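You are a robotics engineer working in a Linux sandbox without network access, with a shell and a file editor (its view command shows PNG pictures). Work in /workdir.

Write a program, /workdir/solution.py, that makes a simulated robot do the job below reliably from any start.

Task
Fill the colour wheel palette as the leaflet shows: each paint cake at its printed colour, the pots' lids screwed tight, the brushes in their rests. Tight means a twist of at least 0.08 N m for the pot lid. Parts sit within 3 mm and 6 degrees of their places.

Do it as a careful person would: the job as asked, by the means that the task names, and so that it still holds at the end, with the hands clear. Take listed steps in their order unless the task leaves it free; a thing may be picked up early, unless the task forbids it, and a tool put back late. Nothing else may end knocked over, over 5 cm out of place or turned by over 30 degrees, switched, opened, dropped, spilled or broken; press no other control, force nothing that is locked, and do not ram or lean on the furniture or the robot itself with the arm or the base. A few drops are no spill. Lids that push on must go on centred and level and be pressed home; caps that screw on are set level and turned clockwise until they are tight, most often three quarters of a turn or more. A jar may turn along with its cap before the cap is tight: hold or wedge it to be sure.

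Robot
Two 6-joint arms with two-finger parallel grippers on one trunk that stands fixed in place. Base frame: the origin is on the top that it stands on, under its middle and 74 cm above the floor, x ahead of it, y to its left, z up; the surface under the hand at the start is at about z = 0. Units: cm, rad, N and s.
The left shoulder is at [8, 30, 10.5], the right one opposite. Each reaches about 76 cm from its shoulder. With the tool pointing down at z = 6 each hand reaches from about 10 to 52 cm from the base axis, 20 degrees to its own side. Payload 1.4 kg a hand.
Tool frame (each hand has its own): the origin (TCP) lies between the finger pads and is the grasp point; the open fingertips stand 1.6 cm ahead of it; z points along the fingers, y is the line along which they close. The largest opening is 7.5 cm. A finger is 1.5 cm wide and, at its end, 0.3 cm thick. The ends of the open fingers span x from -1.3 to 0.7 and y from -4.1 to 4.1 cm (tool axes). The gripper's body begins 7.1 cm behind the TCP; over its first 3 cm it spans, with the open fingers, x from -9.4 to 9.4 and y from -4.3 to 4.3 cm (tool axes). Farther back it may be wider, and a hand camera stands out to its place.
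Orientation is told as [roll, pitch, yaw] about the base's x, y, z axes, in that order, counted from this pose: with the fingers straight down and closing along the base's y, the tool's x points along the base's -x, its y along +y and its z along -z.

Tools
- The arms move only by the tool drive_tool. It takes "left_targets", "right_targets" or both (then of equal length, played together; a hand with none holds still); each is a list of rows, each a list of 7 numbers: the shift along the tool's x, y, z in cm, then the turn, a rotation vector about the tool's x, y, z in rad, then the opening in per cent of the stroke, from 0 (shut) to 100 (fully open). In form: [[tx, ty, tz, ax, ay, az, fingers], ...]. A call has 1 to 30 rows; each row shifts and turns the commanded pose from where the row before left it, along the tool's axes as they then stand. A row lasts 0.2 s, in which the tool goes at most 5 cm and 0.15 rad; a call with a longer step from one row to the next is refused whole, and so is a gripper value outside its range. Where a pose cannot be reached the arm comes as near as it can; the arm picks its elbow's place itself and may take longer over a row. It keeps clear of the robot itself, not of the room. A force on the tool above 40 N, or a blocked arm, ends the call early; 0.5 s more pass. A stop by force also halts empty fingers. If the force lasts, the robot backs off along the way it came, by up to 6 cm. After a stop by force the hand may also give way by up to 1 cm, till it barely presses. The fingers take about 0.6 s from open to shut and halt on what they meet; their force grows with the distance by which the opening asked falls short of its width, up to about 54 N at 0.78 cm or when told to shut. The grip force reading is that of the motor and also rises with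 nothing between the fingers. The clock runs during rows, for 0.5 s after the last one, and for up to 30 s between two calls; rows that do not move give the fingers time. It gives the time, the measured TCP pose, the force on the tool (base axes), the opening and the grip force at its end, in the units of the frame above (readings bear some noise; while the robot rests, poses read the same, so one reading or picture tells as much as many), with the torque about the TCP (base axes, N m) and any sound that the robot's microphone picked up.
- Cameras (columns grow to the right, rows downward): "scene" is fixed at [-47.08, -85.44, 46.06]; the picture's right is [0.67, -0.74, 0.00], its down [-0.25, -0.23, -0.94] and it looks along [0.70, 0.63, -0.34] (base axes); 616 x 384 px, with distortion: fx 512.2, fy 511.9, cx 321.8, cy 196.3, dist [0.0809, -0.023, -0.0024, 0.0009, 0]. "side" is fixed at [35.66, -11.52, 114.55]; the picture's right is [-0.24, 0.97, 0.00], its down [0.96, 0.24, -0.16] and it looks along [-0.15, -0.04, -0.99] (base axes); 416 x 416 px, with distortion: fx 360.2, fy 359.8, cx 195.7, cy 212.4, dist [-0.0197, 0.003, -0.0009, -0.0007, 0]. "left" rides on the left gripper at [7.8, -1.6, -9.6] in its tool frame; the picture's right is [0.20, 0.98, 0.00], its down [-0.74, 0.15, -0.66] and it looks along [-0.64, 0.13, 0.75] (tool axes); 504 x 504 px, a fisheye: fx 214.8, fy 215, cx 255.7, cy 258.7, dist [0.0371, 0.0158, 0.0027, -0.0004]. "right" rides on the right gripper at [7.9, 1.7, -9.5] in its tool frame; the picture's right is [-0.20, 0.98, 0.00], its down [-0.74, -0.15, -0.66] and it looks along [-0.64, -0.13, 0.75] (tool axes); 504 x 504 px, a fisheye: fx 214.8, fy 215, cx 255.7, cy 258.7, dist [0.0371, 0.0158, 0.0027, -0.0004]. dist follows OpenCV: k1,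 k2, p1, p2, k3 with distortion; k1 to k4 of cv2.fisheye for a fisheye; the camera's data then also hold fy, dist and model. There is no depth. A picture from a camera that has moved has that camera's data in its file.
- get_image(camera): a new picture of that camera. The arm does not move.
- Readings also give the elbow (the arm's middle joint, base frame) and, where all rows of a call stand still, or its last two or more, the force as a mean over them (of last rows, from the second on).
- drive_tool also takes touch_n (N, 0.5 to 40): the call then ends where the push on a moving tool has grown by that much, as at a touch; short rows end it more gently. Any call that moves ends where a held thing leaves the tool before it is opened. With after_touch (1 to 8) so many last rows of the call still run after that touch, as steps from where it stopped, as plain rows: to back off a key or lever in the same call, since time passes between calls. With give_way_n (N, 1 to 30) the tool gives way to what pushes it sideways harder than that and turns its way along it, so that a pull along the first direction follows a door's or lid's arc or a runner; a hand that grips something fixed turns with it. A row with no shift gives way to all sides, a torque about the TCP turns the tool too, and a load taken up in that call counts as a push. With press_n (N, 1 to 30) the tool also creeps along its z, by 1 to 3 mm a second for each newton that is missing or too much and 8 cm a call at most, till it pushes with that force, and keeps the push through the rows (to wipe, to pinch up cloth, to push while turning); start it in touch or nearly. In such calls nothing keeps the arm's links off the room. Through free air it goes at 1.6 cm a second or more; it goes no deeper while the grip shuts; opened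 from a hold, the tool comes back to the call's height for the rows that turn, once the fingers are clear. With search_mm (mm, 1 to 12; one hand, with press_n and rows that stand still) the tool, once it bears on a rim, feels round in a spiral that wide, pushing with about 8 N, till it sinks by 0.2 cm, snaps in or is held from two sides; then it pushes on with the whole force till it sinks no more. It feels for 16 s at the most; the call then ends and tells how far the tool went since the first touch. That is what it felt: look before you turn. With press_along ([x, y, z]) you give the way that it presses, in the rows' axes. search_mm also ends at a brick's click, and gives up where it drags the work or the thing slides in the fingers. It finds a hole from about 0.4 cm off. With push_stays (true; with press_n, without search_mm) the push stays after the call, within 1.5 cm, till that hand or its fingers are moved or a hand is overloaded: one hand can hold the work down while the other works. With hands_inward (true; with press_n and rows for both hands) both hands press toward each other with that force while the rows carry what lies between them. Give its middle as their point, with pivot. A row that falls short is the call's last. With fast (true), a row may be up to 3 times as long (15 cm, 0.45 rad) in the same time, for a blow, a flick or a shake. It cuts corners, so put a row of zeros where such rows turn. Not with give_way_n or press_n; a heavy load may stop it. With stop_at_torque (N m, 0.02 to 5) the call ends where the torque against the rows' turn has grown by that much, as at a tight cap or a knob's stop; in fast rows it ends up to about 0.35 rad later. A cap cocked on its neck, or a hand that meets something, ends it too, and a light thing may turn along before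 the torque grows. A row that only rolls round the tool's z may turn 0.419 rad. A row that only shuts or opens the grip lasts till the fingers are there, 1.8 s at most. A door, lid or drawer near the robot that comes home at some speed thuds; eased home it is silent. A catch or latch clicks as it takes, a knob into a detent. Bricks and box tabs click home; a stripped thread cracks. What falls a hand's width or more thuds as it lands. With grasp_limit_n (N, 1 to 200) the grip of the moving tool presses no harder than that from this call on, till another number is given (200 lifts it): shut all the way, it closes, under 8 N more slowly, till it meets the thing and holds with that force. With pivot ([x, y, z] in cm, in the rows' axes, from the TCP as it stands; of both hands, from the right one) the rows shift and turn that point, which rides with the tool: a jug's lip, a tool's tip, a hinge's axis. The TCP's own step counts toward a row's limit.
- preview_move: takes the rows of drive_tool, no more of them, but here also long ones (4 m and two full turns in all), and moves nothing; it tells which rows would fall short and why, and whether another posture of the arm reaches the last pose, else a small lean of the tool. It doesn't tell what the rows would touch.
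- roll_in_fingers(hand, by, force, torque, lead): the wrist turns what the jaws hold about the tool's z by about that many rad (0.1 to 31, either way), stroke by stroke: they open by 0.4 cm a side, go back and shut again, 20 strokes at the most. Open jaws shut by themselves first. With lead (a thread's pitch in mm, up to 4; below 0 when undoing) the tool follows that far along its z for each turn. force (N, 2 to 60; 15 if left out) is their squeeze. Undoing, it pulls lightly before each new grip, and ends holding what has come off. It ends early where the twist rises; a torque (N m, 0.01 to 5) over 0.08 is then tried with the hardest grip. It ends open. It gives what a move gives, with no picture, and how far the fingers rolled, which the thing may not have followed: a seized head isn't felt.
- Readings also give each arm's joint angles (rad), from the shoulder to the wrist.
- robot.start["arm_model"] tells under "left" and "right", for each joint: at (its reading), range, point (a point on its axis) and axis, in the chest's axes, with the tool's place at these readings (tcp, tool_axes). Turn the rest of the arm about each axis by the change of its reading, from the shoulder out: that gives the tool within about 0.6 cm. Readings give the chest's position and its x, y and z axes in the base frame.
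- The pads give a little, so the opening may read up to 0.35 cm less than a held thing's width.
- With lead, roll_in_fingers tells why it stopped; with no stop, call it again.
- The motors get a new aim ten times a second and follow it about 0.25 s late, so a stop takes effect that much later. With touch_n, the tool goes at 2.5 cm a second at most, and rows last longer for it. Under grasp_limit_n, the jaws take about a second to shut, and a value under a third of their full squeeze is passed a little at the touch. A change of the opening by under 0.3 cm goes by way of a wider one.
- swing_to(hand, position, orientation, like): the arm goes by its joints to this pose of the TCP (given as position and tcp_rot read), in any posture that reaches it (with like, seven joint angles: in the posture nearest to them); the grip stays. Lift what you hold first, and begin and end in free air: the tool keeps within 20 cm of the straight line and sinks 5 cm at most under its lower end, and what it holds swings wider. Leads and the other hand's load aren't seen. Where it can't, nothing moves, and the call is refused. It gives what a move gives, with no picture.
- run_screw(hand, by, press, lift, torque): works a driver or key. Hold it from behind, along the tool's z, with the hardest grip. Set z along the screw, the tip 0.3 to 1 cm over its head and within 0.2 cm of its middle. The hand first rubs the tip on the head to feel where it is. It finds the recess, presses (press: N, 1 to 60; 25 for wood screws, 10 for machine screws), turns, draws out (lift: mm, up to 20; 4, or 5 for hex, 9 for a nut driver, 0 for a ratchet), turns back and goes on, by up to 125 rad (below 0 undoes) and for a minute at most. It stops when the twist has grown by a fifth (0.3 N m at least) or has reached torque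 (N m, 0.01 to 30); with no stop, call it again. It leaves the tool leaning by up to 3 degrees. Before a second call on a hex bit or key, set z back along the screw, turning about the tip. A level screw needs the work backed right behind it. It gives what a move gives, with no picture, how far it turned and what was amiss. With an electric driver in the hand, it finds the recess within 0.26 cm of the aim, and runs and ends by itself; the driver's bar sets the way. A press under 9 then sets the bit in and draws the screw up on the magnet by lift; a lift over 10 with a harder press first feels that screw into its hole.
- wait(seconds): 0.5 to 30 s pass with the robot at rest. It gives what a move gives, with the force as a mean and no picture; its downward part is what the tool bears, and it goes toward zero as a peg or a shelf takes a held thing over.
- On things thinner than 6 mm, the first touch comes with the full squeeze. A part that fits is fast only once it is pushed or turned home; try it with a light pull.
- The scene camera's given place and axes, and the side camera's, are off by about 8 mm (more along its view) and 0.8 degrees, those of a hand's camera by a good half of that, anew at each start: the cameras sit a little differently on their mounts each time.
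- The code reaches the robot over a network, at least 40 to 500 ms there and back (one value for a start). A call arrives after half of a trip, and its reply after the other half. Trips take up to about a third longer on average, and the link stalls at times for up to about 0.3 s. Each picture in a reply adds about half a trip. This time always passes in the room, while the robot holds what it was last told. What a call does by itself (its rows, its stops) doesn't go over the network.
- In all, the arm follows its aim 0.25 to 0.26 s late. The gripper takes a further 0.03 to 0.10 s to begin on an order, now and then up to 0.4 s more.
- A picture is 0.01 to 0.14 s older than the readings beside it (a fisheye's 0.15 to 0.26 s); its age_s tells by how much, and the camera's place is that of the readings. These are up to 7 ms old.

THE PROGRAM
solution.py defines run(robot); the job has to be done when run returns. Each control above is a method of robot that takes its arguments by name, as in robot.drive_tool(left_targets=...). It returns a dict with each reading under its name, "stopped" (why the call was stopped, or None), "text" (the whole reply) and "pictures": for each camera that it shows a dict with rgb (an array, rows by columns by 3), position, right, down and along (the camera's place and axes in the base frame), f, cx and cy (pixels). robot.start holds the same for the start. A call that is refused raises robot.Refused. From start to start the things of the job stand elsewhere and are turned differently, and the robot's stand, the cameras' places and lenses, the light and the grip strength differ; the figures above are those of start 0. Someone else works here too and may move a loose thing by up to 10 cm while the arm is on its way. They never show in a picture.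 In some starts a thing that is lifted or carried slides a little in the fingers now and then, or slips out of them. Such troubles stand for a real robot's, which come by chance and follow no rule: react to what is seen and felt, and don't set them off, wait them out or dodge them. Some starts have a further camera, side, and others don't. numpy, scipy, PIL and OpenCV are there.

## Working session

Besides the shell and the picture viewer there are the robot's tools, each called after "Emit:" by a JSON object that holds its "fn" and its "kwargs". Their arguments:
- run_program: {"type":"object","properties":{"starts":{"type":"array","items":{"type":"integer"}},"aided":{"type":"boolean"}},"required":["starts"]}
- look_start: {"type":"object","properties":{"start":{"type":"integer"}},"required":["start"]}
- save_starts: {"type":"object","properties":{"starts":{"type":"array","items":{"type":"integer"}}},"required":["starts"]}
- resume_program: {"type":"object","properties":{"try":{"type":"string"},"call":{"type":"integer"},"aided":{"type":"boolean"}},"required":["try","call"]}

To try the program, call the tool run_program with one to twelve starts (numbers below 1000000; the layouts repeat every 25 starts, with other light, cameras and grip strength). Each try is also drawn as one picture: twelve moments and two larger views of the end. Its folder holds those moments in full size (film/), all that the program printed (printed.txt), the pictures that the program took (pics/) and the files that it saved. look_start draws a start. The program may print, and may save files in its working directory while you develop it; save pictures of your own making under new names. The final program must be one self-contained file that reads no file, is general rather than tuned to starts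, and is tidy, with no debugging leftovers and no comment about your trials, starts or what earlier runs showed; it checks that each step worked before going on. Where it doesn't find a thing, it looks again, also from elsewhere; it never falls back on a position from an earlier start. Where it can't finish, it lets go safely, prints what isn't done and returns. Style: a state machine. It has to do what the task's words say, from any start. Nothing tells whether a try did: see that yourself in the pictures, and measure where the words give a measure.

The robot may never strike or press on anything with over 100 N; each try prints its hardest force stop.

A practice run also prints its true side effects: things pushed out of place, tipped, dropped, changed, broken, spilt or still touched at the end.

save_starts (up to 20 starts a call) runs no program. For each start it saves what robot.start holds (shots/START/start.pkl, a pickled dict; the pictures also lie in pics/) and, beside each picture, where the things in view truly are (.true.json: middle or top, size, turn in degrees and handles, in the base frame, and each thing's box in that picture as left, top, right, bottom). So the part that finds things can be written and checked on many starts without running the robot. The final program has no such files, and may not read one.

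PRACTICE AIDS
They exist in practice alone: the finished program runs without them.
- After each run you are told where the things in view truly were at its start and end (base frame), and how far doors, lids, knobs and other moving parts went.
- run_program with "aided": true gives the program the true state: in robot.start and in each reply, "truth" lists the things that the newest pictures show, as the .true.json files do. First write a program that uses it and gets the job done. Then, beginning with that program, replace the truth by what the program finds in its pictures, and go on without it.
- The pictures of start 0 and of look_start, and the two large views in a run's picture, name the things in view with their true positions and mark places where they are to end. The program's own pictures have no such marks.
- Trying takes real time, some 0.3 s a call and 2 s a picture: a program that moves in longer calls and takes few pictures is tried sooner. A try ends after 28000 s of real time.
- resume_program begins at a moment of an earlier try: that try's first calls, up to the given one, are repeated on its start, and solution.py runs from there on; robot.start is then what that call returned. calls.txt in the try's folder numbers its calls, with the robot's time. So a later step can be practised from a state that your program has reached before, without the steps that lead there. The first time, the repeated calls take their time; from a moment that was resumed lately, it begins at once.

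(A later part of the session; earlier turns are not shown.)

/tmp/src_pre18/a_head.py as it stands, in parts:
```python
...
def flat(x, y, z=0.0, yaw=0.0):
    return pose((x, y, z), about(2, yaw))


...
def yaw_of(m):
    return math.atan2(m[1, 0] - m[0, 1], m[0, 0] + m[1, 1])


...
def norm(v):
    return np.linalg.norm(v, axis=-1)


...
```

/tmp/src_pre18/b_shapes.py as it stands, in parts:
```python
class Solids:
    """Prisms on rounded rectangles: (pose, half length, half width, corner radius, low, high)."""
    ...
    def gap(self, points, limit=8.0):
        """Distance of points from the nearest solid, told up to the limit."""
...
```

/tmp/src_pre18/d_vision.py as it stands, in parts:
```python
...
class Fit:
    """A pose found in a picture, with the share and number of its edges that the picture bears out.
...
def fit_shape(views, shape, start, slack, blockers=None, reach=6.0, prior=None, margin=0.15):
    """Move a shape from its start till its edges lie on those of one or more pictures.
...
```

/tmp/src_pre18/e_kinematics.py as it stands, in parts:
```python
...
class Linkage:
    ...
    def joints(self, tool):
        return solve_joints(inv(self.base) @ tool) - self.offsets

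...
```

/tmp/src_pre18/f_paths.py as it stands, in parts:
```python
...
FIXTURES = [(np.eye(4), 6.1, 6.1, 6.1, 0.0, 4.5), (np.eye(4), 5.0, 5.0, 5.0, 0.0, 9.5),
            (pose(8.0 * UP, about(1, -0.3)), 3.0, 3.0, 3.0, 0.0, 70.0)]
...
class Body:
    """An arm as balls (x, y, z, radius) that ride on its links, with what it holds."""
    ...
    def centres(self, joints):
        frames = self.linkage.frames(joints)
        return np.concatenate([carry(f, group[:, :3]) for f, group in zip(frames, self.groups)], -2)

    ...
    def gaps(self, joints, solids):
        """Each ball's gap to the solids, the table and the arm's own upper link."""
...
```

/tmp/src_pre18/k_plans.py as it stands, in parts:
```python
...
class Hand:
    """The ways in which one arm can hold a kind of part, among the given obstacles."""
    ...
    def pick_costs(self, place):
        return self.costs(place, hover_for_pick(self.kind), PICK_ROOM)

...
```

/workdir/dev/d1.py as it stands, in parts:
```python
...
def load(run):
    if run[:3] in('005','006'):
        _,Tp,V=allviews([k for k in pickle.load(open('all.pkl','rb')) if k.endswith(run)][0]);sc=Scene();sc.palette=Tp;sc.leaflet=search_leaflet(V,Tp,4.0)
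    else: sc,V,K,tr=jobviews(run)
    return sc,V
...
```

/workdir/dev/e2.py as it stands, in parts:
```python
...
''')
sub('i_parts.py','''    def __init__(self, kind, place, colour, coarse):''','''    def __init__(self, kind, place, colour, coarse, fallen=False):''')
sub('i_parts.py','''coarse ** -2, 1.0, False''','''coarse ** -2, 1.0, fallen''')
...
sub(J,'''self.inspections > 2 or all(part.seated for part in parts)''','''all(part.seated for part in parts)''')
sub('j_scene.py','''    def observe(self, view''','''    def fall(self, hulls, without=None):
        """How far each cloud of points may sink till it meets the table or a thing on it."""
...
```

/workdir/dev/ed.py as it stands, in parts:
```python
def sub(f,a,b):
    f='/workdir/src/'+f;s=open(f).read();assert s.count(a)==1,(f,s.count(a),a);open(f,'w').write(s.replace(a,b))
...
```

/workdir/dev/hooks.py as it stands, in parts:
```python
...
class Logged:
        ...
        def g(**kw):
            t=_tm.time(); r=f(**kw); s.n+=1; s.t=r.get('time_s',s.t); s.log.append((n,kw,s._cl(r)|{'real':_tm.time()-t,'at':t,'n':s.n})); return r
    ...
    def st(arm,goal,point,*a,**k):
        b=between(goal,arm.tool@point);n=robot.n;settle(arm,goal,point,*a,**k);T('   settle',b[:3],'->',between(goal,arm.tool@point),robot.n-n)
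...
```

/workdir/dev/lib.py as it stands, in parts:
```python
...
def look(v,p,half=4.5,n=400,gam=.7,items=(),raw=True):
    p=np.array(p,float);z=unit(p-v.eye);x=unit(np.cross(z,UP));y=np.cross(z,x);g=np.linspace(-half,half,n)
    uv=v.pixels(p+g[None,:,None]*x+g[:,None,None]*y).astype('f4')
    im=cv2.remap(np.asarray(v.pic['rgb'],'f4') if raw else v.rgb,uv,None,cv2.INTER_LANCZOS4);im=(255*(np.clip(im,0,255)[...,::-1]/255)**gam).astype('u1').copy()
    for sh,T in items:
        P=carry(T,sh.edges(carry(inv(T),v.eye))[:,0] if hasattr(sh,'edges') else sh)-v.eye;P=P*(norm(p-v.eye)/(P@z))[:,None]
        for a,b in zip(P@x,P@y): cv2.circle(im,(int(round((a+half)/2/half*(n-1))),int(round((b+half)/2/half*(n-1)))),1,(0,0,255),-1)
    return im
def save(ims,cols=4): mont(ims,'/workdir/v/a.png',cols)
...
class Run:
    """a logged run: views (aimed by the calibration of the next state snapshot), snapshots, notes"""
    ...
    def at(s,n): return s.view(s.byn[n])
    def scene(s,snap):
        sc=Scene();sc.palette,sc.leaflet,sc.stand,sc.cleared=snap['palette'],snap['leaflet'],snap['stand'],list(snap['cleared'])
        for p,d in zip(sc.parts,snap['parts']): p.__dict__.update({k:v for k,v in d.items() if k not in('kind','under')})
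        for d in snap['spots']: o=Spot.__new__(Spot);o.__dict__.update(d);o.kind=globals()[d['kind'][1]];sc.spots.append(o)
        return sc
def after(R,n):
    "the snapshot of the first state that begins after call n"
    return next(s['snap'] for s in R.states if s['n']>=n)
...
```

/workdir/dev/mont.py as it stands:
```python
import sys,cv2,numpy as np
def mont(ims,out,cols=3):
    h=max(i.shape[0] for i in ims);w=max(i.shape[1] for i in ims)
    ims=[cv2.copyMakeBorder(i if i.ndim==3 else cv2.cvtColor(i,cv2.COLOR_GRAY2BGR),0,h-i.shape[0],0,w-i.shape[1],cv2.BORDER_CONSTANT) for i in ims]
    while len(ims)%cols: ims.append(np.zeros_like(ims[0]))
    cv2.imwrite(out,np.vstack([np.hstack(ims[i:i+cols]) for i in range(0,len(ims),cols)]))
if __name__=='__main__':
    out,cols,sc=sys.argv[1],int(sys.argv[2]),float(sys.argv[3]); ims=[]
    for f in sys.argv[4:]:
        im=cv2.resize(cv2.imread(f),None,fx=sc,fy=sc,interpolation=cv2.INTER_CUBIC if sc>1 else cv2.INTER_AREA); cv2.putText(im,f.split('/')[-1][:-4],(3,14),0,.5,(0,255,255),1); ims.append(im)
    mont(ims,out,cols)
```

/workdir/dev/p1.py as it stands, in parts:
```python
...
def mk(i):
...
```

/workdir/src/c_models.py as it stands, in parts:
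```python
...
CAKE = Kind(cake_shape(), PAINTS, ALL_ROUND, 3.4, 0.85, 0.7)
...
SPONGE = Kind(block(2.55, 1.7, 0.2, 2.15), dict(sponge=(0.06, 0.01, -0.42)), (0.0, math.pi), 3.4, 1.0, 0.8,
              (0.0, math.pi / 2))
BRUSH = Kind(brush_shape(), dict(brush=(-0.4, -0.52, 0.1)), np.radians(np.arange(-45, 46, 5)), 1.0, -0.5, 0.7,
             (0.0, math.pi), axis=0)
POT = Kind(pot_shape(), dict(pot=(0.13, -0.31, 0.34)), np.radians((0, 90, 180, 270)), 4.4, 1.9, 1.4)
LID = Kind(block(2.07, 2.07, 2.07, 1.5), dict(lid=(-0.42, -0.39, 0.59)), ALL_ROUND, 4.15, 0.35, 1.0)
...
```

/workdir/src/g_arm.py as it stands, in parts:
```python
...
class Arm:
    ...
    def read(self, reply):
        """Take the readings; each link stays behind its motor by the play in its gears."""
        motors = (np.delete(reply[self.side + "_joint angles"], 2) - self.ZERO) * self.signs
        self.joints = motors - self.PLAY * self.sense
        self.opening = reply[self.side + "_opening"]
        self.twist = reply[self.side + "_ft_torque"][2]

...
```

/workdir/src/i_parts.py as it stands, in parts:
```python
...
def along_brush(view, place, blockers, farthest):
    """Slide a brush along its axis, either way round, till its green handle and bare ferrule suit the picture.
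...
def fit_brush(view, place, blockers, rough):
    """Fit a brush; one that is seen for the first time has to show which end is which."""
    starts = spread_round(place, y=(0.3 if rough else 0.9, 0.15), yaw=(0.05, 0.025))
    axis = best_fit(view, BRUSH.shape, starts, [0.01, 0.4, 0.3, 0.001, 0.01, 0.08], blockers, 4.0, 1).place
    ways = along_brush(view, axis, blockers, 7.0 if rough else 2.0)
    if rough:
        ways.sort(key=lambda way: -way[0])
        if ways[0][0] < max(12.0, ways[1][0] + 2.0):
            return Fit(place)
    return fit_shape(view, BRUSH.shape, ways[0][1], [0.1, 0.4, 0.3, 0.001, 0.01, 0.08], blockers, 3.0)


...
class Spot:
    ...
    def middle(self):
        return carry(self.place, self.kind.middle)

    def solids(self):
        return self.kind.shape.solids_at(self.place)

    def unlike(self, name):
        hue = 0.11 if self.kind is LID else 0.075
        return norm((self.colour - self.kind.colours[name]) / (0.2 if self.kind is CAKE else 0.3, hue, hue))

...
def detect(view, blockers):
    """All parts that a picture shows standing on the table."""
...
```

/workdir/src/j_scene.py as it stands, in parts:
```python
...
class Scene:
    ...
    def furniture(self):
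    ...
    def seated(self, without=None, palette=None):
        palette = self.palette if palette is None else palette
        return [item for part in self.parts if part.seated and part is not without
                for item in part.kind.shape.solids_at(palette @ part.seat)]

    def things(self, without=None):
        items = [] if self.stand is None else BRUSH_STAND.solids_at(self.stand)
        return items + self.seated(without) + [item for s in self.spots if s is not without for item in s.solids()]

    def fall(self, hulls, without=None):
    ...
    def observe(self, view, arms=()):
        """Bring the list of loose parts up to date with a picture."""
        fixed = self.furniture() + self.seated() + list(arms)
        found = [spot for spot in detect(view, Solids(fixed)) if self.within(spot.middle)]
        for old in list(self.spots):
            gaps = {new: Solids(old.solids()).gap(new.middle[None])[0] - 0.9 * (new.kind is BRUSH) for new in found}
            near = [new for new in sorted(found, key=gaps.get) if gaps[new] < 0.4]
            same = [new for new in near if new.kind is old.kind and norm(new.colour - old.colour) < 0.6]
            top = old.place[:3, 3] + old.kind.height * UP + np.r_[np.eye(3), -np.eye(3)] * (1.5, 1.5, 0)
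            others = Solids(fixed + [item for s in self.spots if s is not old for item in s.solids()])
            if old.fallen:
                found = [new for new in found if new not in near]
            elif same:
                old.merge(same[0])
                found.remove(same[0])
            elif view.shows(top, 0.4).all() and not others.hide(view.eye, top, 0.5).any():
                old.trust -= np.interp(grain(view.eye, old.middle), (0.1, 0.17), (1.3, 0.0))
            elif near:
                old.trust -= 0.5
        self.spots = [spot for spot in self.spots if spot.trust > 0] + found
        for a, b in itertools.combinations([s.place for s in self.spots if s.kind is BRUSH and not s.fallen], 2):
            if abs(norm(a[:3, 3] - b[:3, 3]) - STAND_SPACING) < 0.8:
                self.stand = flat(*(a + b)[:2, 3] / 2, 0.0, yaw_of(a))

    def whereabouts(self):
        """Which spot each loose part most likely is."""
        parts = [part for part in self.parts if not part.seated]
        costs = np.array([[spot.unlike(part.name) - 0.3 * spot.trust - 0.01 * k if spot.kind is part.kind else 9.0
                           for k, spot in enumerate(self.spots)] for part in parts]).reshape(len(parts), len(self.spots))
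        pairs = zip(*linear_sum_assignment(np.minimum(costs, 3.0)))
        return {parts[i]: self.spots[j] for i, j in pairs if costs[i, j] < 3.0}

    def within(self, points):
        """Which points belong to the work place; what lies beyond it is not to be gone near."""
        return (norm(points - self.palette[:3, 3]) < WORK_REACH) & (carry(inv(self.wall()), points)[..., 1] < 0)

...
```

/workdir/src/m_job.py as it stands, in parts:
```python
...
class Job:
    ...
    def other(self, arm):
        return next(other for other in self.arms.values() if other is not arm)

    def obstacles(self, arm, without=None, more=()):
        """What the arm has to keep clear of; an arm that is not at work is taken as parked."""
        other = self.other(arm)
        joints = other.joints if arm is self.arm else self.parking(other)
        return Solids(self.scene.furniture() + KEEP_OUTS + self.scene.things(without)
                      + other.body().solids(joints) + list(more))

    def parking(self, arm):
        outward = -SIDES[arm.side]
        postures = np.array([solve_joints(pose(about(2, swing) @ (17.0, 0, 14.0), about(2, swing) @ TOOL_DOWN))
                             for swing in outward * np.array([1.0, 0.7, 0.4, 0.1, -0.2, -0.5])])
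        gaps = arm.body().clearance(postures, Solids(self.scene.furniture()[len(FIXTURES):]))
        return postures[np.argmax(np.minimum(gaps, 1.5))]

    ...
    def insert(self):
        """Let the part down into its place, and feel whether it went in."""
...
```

```bash
cd /workdir && python - <<'E'
import sys;sys.path.insert(0,'dev')
from ed import *
sub('i_parts.py','''    ways = along_brush(view, axis, blockers, 7.0 if rough else 2.0)
    if rough:
        ways.sort(key=lambda way: -way[0])
        if ways[0][0] < max(12.0, ways[1][0] + 2.0):
            return Fit(place)
    return fit_shape(view, BRUSH.shape, ways[0][1], [0.1, 0.4, 0.3, 0.001, 0.01, 0.08], blockers, 3.0)''',
'''    (score, start), (other_score, reversed_start) = along_brush(view, axis, blockers, 7.0 if rough else 4.5)
    if rough and (max(score, other_score) < 12.0 or abs(score - other_score) < 2.5):
        return Fit(place)
    start = reversed_start if other_score > score + 2.5 else start
    return fit_shape(view, BRUSH.shape, start, [0.1, 0.4, 0.3, 0.001, 0.01, 0.08], blockers, 3.0)''')
sub('j_scene.py','''        return items + self.seated(without) + [item for s in self.spots if s is not without for item in s.solids()]
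''','''        spots = [s for s in self.spots if not (isinstance(without, Spot) and s.overlaps(without))]
        return items + self.seated(without) + [item for s in spots for item in s.solids()]
''')
sub('j_scene.py','''            gaps = {new: Solids(old.solids()).gap(new.middle[None])[0] - 0.9 * (new.kind is BRUSH) for new in found}
            near = [new for new in sorted(found, key=gaps.get) if gaps[new] < 0.4]
''','''            near = sorted(filter(old.overlaps, found), key=lambda new: norm(new.middle - old.middle))
''')
sub('i_parts.py','''    def unlike(self, name):''','''    def overlaps(self, other):
        """Whether two sightings are too near each other to be two things."""
        return Solids(self.solids()).gap(other.middle[None])[0] < (1.3 if self.kind is other.kind is BRUSH else 0.4)

    def unlike(self, name):''')
E
cd dev; python - <<'E'
from lib import *
import lib
R=Run('016_start104');v=R.at(95);sc=R.scene(after(R,60));B=Solids(sc.furniture());lib.outline_guesses=lambda *a:[]
ab=along_brush
def f(*a): r=ab(*a);print([round(x[0],1) for x in r]);return r
lib.along_brush=f
S=detect(v,B);print([(s.middle,yaw_of(s.place),s.coarse) for s in S])
s=R.scene(after(R,95)).stand;save([look(v,s[:3,3],13,420,items=[(BRUSH.shape,s.place) for s in S])],1)
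E
```

```text
[np.float64(14.9), np.float64(11.7)]
[np.float64(13.2), np.float64(15.6)]
[(array([ 52.1  , -46.687,   1.5  ]), 1.2245520195005524, np.float64(0.12169826895562498))]
```

View /workdir/v/a.png

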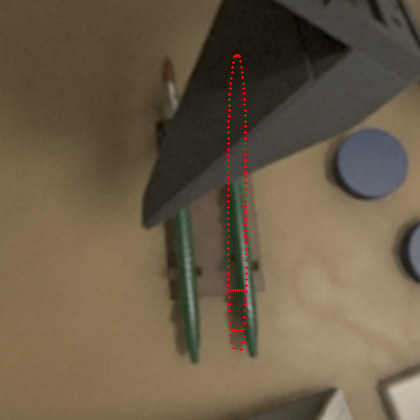

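```bash
cd /workdir/dev && python - <<'E'
from lib import *
D=pickle.load(open('det.pkl','rb'));have={r[0].split('start')[1] for r in D};print(sorted(have))
new=[]
for f in sorted(glob.glob('/workdir/runs/01[67]_*')):
    try: R=Run(f.split('/')[-1]);st=next(s for s in R.states if s['name']=='reach')
    except Exception: continue
    sc=R.scene(st['snap']);i=int(f[-3:])%25
    W=sc.whereabouts();new.append(('x_start%d'%i,[(p.name,s.place) for p,s in W.items() if sc.within(s.middle)],sc.palette,sc.leaflet,sc.stand))
D=[r for r in new if r[0].split('start')[1] not in have]+D
pickle.dump(D,open('det.pkl','wb'));print(sorted({int(r[0].split('start')[1]) for r in D}))
E
time python p1.py $(seq 0 24) | python -c "
import sys,re
for l in sorted(sys.stdin,key=lambda l:int(l.split()[0])):
    w=l.split();print(w[0],w[1],len(w)-2,' '.join(x for x in w[2:] if 'inf' in x or max(map(float,re.findall(r'\((.*?)\)',x)))>6.5))"
```

```text
['0', '1', '10', '11', '17', '19', '2', '20', '25', '4', '5', '9']
[0, 1, 2, 3, 4, 5, 6, 7, 8, 9, 10, 11, 12, 14, 16, 17, 18, 19, 20, 21, 23, 25]
0 2 20 
1 2 19 
2 2 19 pin:L-30(7.1) spo:R0(inf) lid:R20(6.6)
3 2 19 
4 4 19 
5 2 19 
6 2 17 
7 2 19 
8 2 20 
9 2 20 
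10 2 19 
11 3 19 
12 2 20 
13 2 15 
14 2 20 
15 2 15 red:R0(inf) tea:R0(inf)
16 2 20 pur:L-30(6.8)
17 2 19 
18 2 20 
19 2 19 
20 2 20 
21 2 20 
22 2 15 
23 2 20 
24 2 15 
real	0m26.245s
user	0m44.664s
sys	0m6.835s
```

```bash
cd /workdir/dev && python - <<'E'
from lib import *
import p1
for run in ('016_start111','016_start102'):
    R=Run(run);st=next(s for s in R.states if s['name']=='reach');sc=R.scene(R.states[-1]['snap']);s0=R.scene(st['snap'])
    print(run,'pal',s0.palette[:2,3],yaw_of(s0.palette),'stand',None if s0.stand is None else s0.stand[:2,3])
    print([(list(s.kind.colours)[0],s.middle[:2].round(1).tolist(),round(float(norm(s.middle[:2]-(6,-30))),1),round(yaw_of(s.place),2)) for s in s0.spots if s.kind in(SPONGE,LID,BRUSH,POT)])
    print('end',[(list(s.kind.colours)[0],s.middle[:2].round(1).tolist()) for s in sc.spots])
ims=[]
for f in ('/workdir/runs/016_start111/film','/workdir/runs/016_start102/film','/workdir/runs/017_start115/film'):
    p=sorted(glob.glob(f[:-4]+'pics/000_s*.png'));print(p)
    im=cv2.imread(p[0]);ims.append(cv2.resize(im[100:340,140:616],None,fx=1.5,fy=1.5))
save(ims,2)
E
```

```text
016_start111 pal [37.963 -9.879] -0.7884614599681957 stand [ 66.974 -22.835]
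[('brush', [65.7, -23.9], 60.0, -0.87), ('pot', [62.6, -34.9], 56.8, -0.4), ('lid', [57.6, -24.9], 51.8, 0.0), ('brush', [68.2, -21.8], 62.8, -0.87), ('lid', [76.7, -32.6], 70.7, 0.0), ('sponge', [58.1, -47.8], 55.1, 1.38)]
end [('brush', [68.5, -26.1]), ('lid', [77.5, -32.4]), ('brush', [64.3, -20.7]), ('brush', [62.1, -20.0])]
016_start102 pal [ 34.806 -17.924] -0.7284738119144228 stand [ 67.458 -29.607]
[('brush', [66.3, -30.7], 60.3, -0.79), ('brush', [68.7, -28.5], 62.7, -0.8), ('lid', [55.2, -28.2], 49.3, 0.0), ('lid', [60.3, -39.9], 55.2, -0.0), ('sponge', [80.5, -37.5], 74.8, 1.15), ('pot', [54.1, -47.3], 51.1, 0.56)]
end [('sponge', [80.6, -37.4]), ('pink', [10.1, 12.3])]
['/workdir/runs/016_start111/pics/000_scene.png', '/workdir/runs/016_start111/pics/000_side.png']
['/workdir/runs/016_start102/pics/000_scene.png', '/workdir/runs/016_start102/pics/000_side.png']
['/workdir/runs/017_start115/pics/000_scene.png', '/workdir/runs/017_start115/pics/000_side.png']
```

View /workdir/v/a.png

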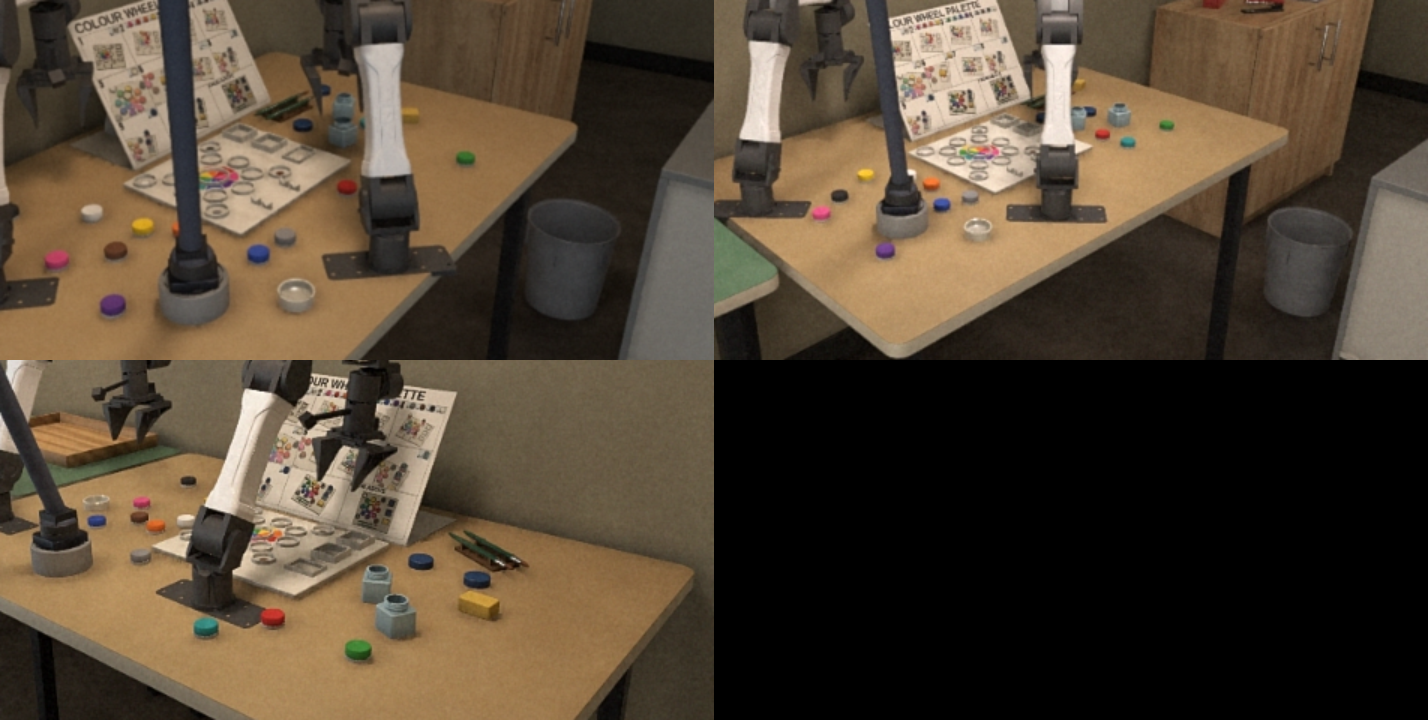

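```bash
cd /workdir/dev && f=../runs/017_start115/trace.txt; awk '/plan teal/{p=1} /plan blue/{p=0} p' $f | grep -E 'plan|!!|palette|opening' | sed -E 's/palette \[[^]]*\]/pal/; s/ +/ /g' | cut -c1-100 | head -24; awk '/plan purple/{p=1} /plan grey/{p=0} p' $f | grep -E 'plan|!!|opening|settle' | sed -E 's/ +/ /g' | cut -c1-130 | head -12
```

```text
151 271 plan teal right final True cost 4.0 pitch -20 [ -3.882 -35.831 0.9 ]
157 284 opening 3.41 [ 0.097 0. -0.004 0. 0. 0. ]
161 292 pal [ 0.063 0.219 1.114 0.005 -0.004 0.006]
163 293 pal [ 0.272 0.124 1.315 0.004 -0.214 0.024]
166 300 pal [ 0.193 0.274 1.123 0.006 -0.011 -0.013]
168 301 pal [ 0.036 -0.049 1.065 0.006 -0.013 -0.003]
172 306 pal [-0.151 0.16 1.788 0.037 0.033 0.019]
174 307 pal [ 0.113 0.007 0.957 -0. 0.004 0.001]
178 311 pal [ 0.084 -0.001 0.926 -0.014 -0.002 -0.012]
182 316 pal [-0.176 0.238 1.855 0.006 0.04 0.008]
187 320 pal [-0.11 0.052 1.055 0.039 0.008 0.037]
191 324 pal [0.037 0.006 0.903 0.011 0.001 0.007]
195 328 pal [-0.015 -0. 1.024 0.045 0.005 0.051]
200 333 pal [ 0.042 -0.03 0.992 0.026 0.003 0.028]
204 337 pal [ 0.003 -0.057 1.073 0.054 0.005 0.064]
209 342 pal [ 0.173 -0.003 0.85 0.037 -0.008 0.038]
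213 346 pal [ 0.139 -0.006 0.924 0.029 -0.003 0.029]
216 349 !! Setback('it does not come to rest over its place')
220 353 pal [ 0.209 -0.26 1.332 -0.001 -0.008 0.004]
224 357 pal [-0.003 -0.02 1.078 0.039 0.01 0.027]
228 360 pal [ 0.06 -0.019 0.955 0.03 0.004 0.015]
232 364 pal [ 0.078 -0.042 1.015 0.035 0.004 0.022]
236 368 pal [ 0.053 -0.073 1.053 0.032 0.006 0.022]
240 371 pal [-0.015 -0.104 1.152 0.061 0.009 0.058]
380 544 plan purple right final True cost 2.9 pitch -10 [ 3.514 11.63 0.9 ]
382 547 !! Setback('the right arm fell short: out of reach')
383 548 plan purple right final True cost 3.2 pitch 10 [ 3.514 11.63 0.9 ]
392 566 settle [-0.906 -1.247 -0.816] -> [-0.261 -0.339 -0.734 0.028 -0.024 0.143] 3
395 571 !! Setback('the fingers did not get hold of it')
396 573 plan purple right final True cost 3.3 pitch 20 [ 3.437 11.537 0.9 ]
400 576 plan purple right final True cost 3.3 pitch 10 [ 3.12 10.067 0.9 ]
409 595 settle [-0.505 0.855 -0.77 ] -> [ 0.556 0.426 -0.202 0. 0.029 0.079] 3
411 598 !! Setback('the fingers did not get hold of it')
412 600 plan purple right final True cost 3.5 pitch -20 [ 3.095 10.083 0.9 ]
417 609 settle [-0.135 1.001 0.485] -> [-0.071 -0.093 -0.08 -0.003 -0.007 -0. ] 1
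419 612 !! Setback('the fingers did not get hold of it')
```

```bash
cd /workdir/dev && python - <<'E'
from lib import *
import p1
job=p1.mk(15);sc=job.scene
for a in job.arms.values(): a.joints=job.parking(a)
part=sc.parts[7];spot=sc.whereabouts()[part];spot.place=flat(3.5,11.6)
for p in sc.parts[:7]: sc.spots.remove(sc.whereabouts()[p]);p.seated=True
hands=[Hand(a,CAKE,job.obstacles(a,spot)) for a in job.arms.values()]
for h in hands:
    c=h.pick_costs(spot.place);print(h.arm.side,c.min(1).round(1))
    for k in (1,7):
        T=spot.place@CAKE.turns[c[k].argmin()]@h.grips[k];q=h.arm.linkage.joints(T);b=Body(h.arm.linkage,4.7);g=b.gaps(q,Solids(FIXTURES));i=np.argsort(g+(b.radii<1)*9)[:3]
        print('  ',q,[(int(j),round(g[j],1),b.centres(q)[j].round(0).tolist()) for j in i])
E
grep -n "^38[0-3] " ../runs/017_start115/calls.txt; python - <<'E'
import pickle,io
# texts of the partly written log
s=open('/workdir/runs/017_start115/log.pkl','rb').read();import re
for m in list(re.finditer(rb'out of reach',s))[:3]: print(s[m.start()-120:m.end()+200].decode('latin1').replace('\n','|'))
E
```

```text
right [0.7 0.7 0.6 0.9 1.1 1.5 2.2 0.6 0.7 1. ]
   [ 1.655  0.602  1.418  1.022 -0.143 -0.955] [(21, np.float64(2.2), [3.0, 9.0, 10.0]), (101, np.float64(2.3), [2.0, 8.0, 8.0]), (7, np.float64(2.3), [3.0, 3.0, 31.0])]
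   [ 1.452  0.573  1.525  1.034 -0.174  1.627] [(105, np.float64(2.8), [5.0, 8.0, 8.0]), (19, np.float64(2.9), [5.0, 9.0, 10.0]), (104, np.float64(3.7), [7.0, 7.0, 7.0])]
left [0.6 0.8 0.8 1.  1.3 1.9 2.7 0.5 0.6 0.9]
   [-1.641 -0.272  2.443  0.923 -0.168 -1.288] [(11, np.float64(1.4), [4.0, 4.0, 20.0]), (19, np.float64(2.3), [2.0, 9.0, 10.0]), (104, np.float64(2.4), [4.0, 8.0, 8.0])]
   [-1.331 -0.147  2.414  0.946  0.16  -1.151] [(105, np.float64(2.8), [5.0, 8.0, 8.0]), (19, np.float64(2.9), [5.0, 9.0, 10.0]), (104, np.float64(3.7), [7.0, 7.0, 7.0])]
380:380 543.7 s get_image
381:381 544.0 s preview_move
382:382 547.0 s drive_tool
383:383 548.4 s drive_tool
```

```bash
cd /workdir; wc -l src/*; ls dev; cat build.sh; ls runs | tail -5
```

```text
   101 src/a_head.py
   162 src/b_shapes.py
   166 src/c_models.py
   203 src/d_vision.py
   142 src/e_kinematics.py
   161 src/f_paths.py
   215 src/g_arm.py
   103 src/h_finding.py
   201 src/i_parts.py
    89 src/j_scene.py
   123 src/k_plans.py
   583 src/m_job.py
  2249 total
all.pkl
ba.pkl
ba.py
c1.py
c2.py
c3.py
c4.py
c5.py
c6.py
c7.py
d1.py
d2.py
det.pkl
drops.py
e1.py
e2.py
e3.py
ed.py
err.py
err2.py
f1.py
f2.py
f3.py
f4.py
f5.py
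fing.py
fing2.py
geo.py
h1.py
h2.py
h3.py
hooks.py
ins1.py
k1.py
kin0.py
lib.py
log.py
m1.py
m2.py
m3.py
m4.py
m5.py
m6.py
mkchk.py
mkheld.py
mock.py
mont.py
moved.py
p1.py
play.pkl
probe.pkl
probe1.pkl
q1.py
q2.py
q3.py
q4.py
q5.py
q6.py
q7.py
q8.py
r1.py
s1.py
s2.py
s3.py
s4.py
s5.py
s6.py
sh.py
sight.pkl
t.py
t1.py
t10.py
t11.py
t12.py
t13.py
t14.py
t15.py
t16.py
t17.py
t18.py
t19.py
t2.py
t20.py
t21.py
t22.py
t23.py
t24.py
t3.py
t30.py
t31.py
t32.py
t33.py
t34.py
t4.py
t5.py
t6.py
t7.py
t8.py
t9.py
views.pkl
x_first.py
x_lid.py
x_play.py
x_probe2.py
x_sync.py
xlib.py
#!/bin/sh
cd /workdir; cat src/[a-z]_*.py > solution.py
[ "$1" = dev ] && cat dev/hooks.py >> solution.py
python -c "import ast;ast.parse(open('/workdir/solution.py').read())"; wc -l solution.py
017_start121
017_start122
017_start123
017_start124
017_start131
```

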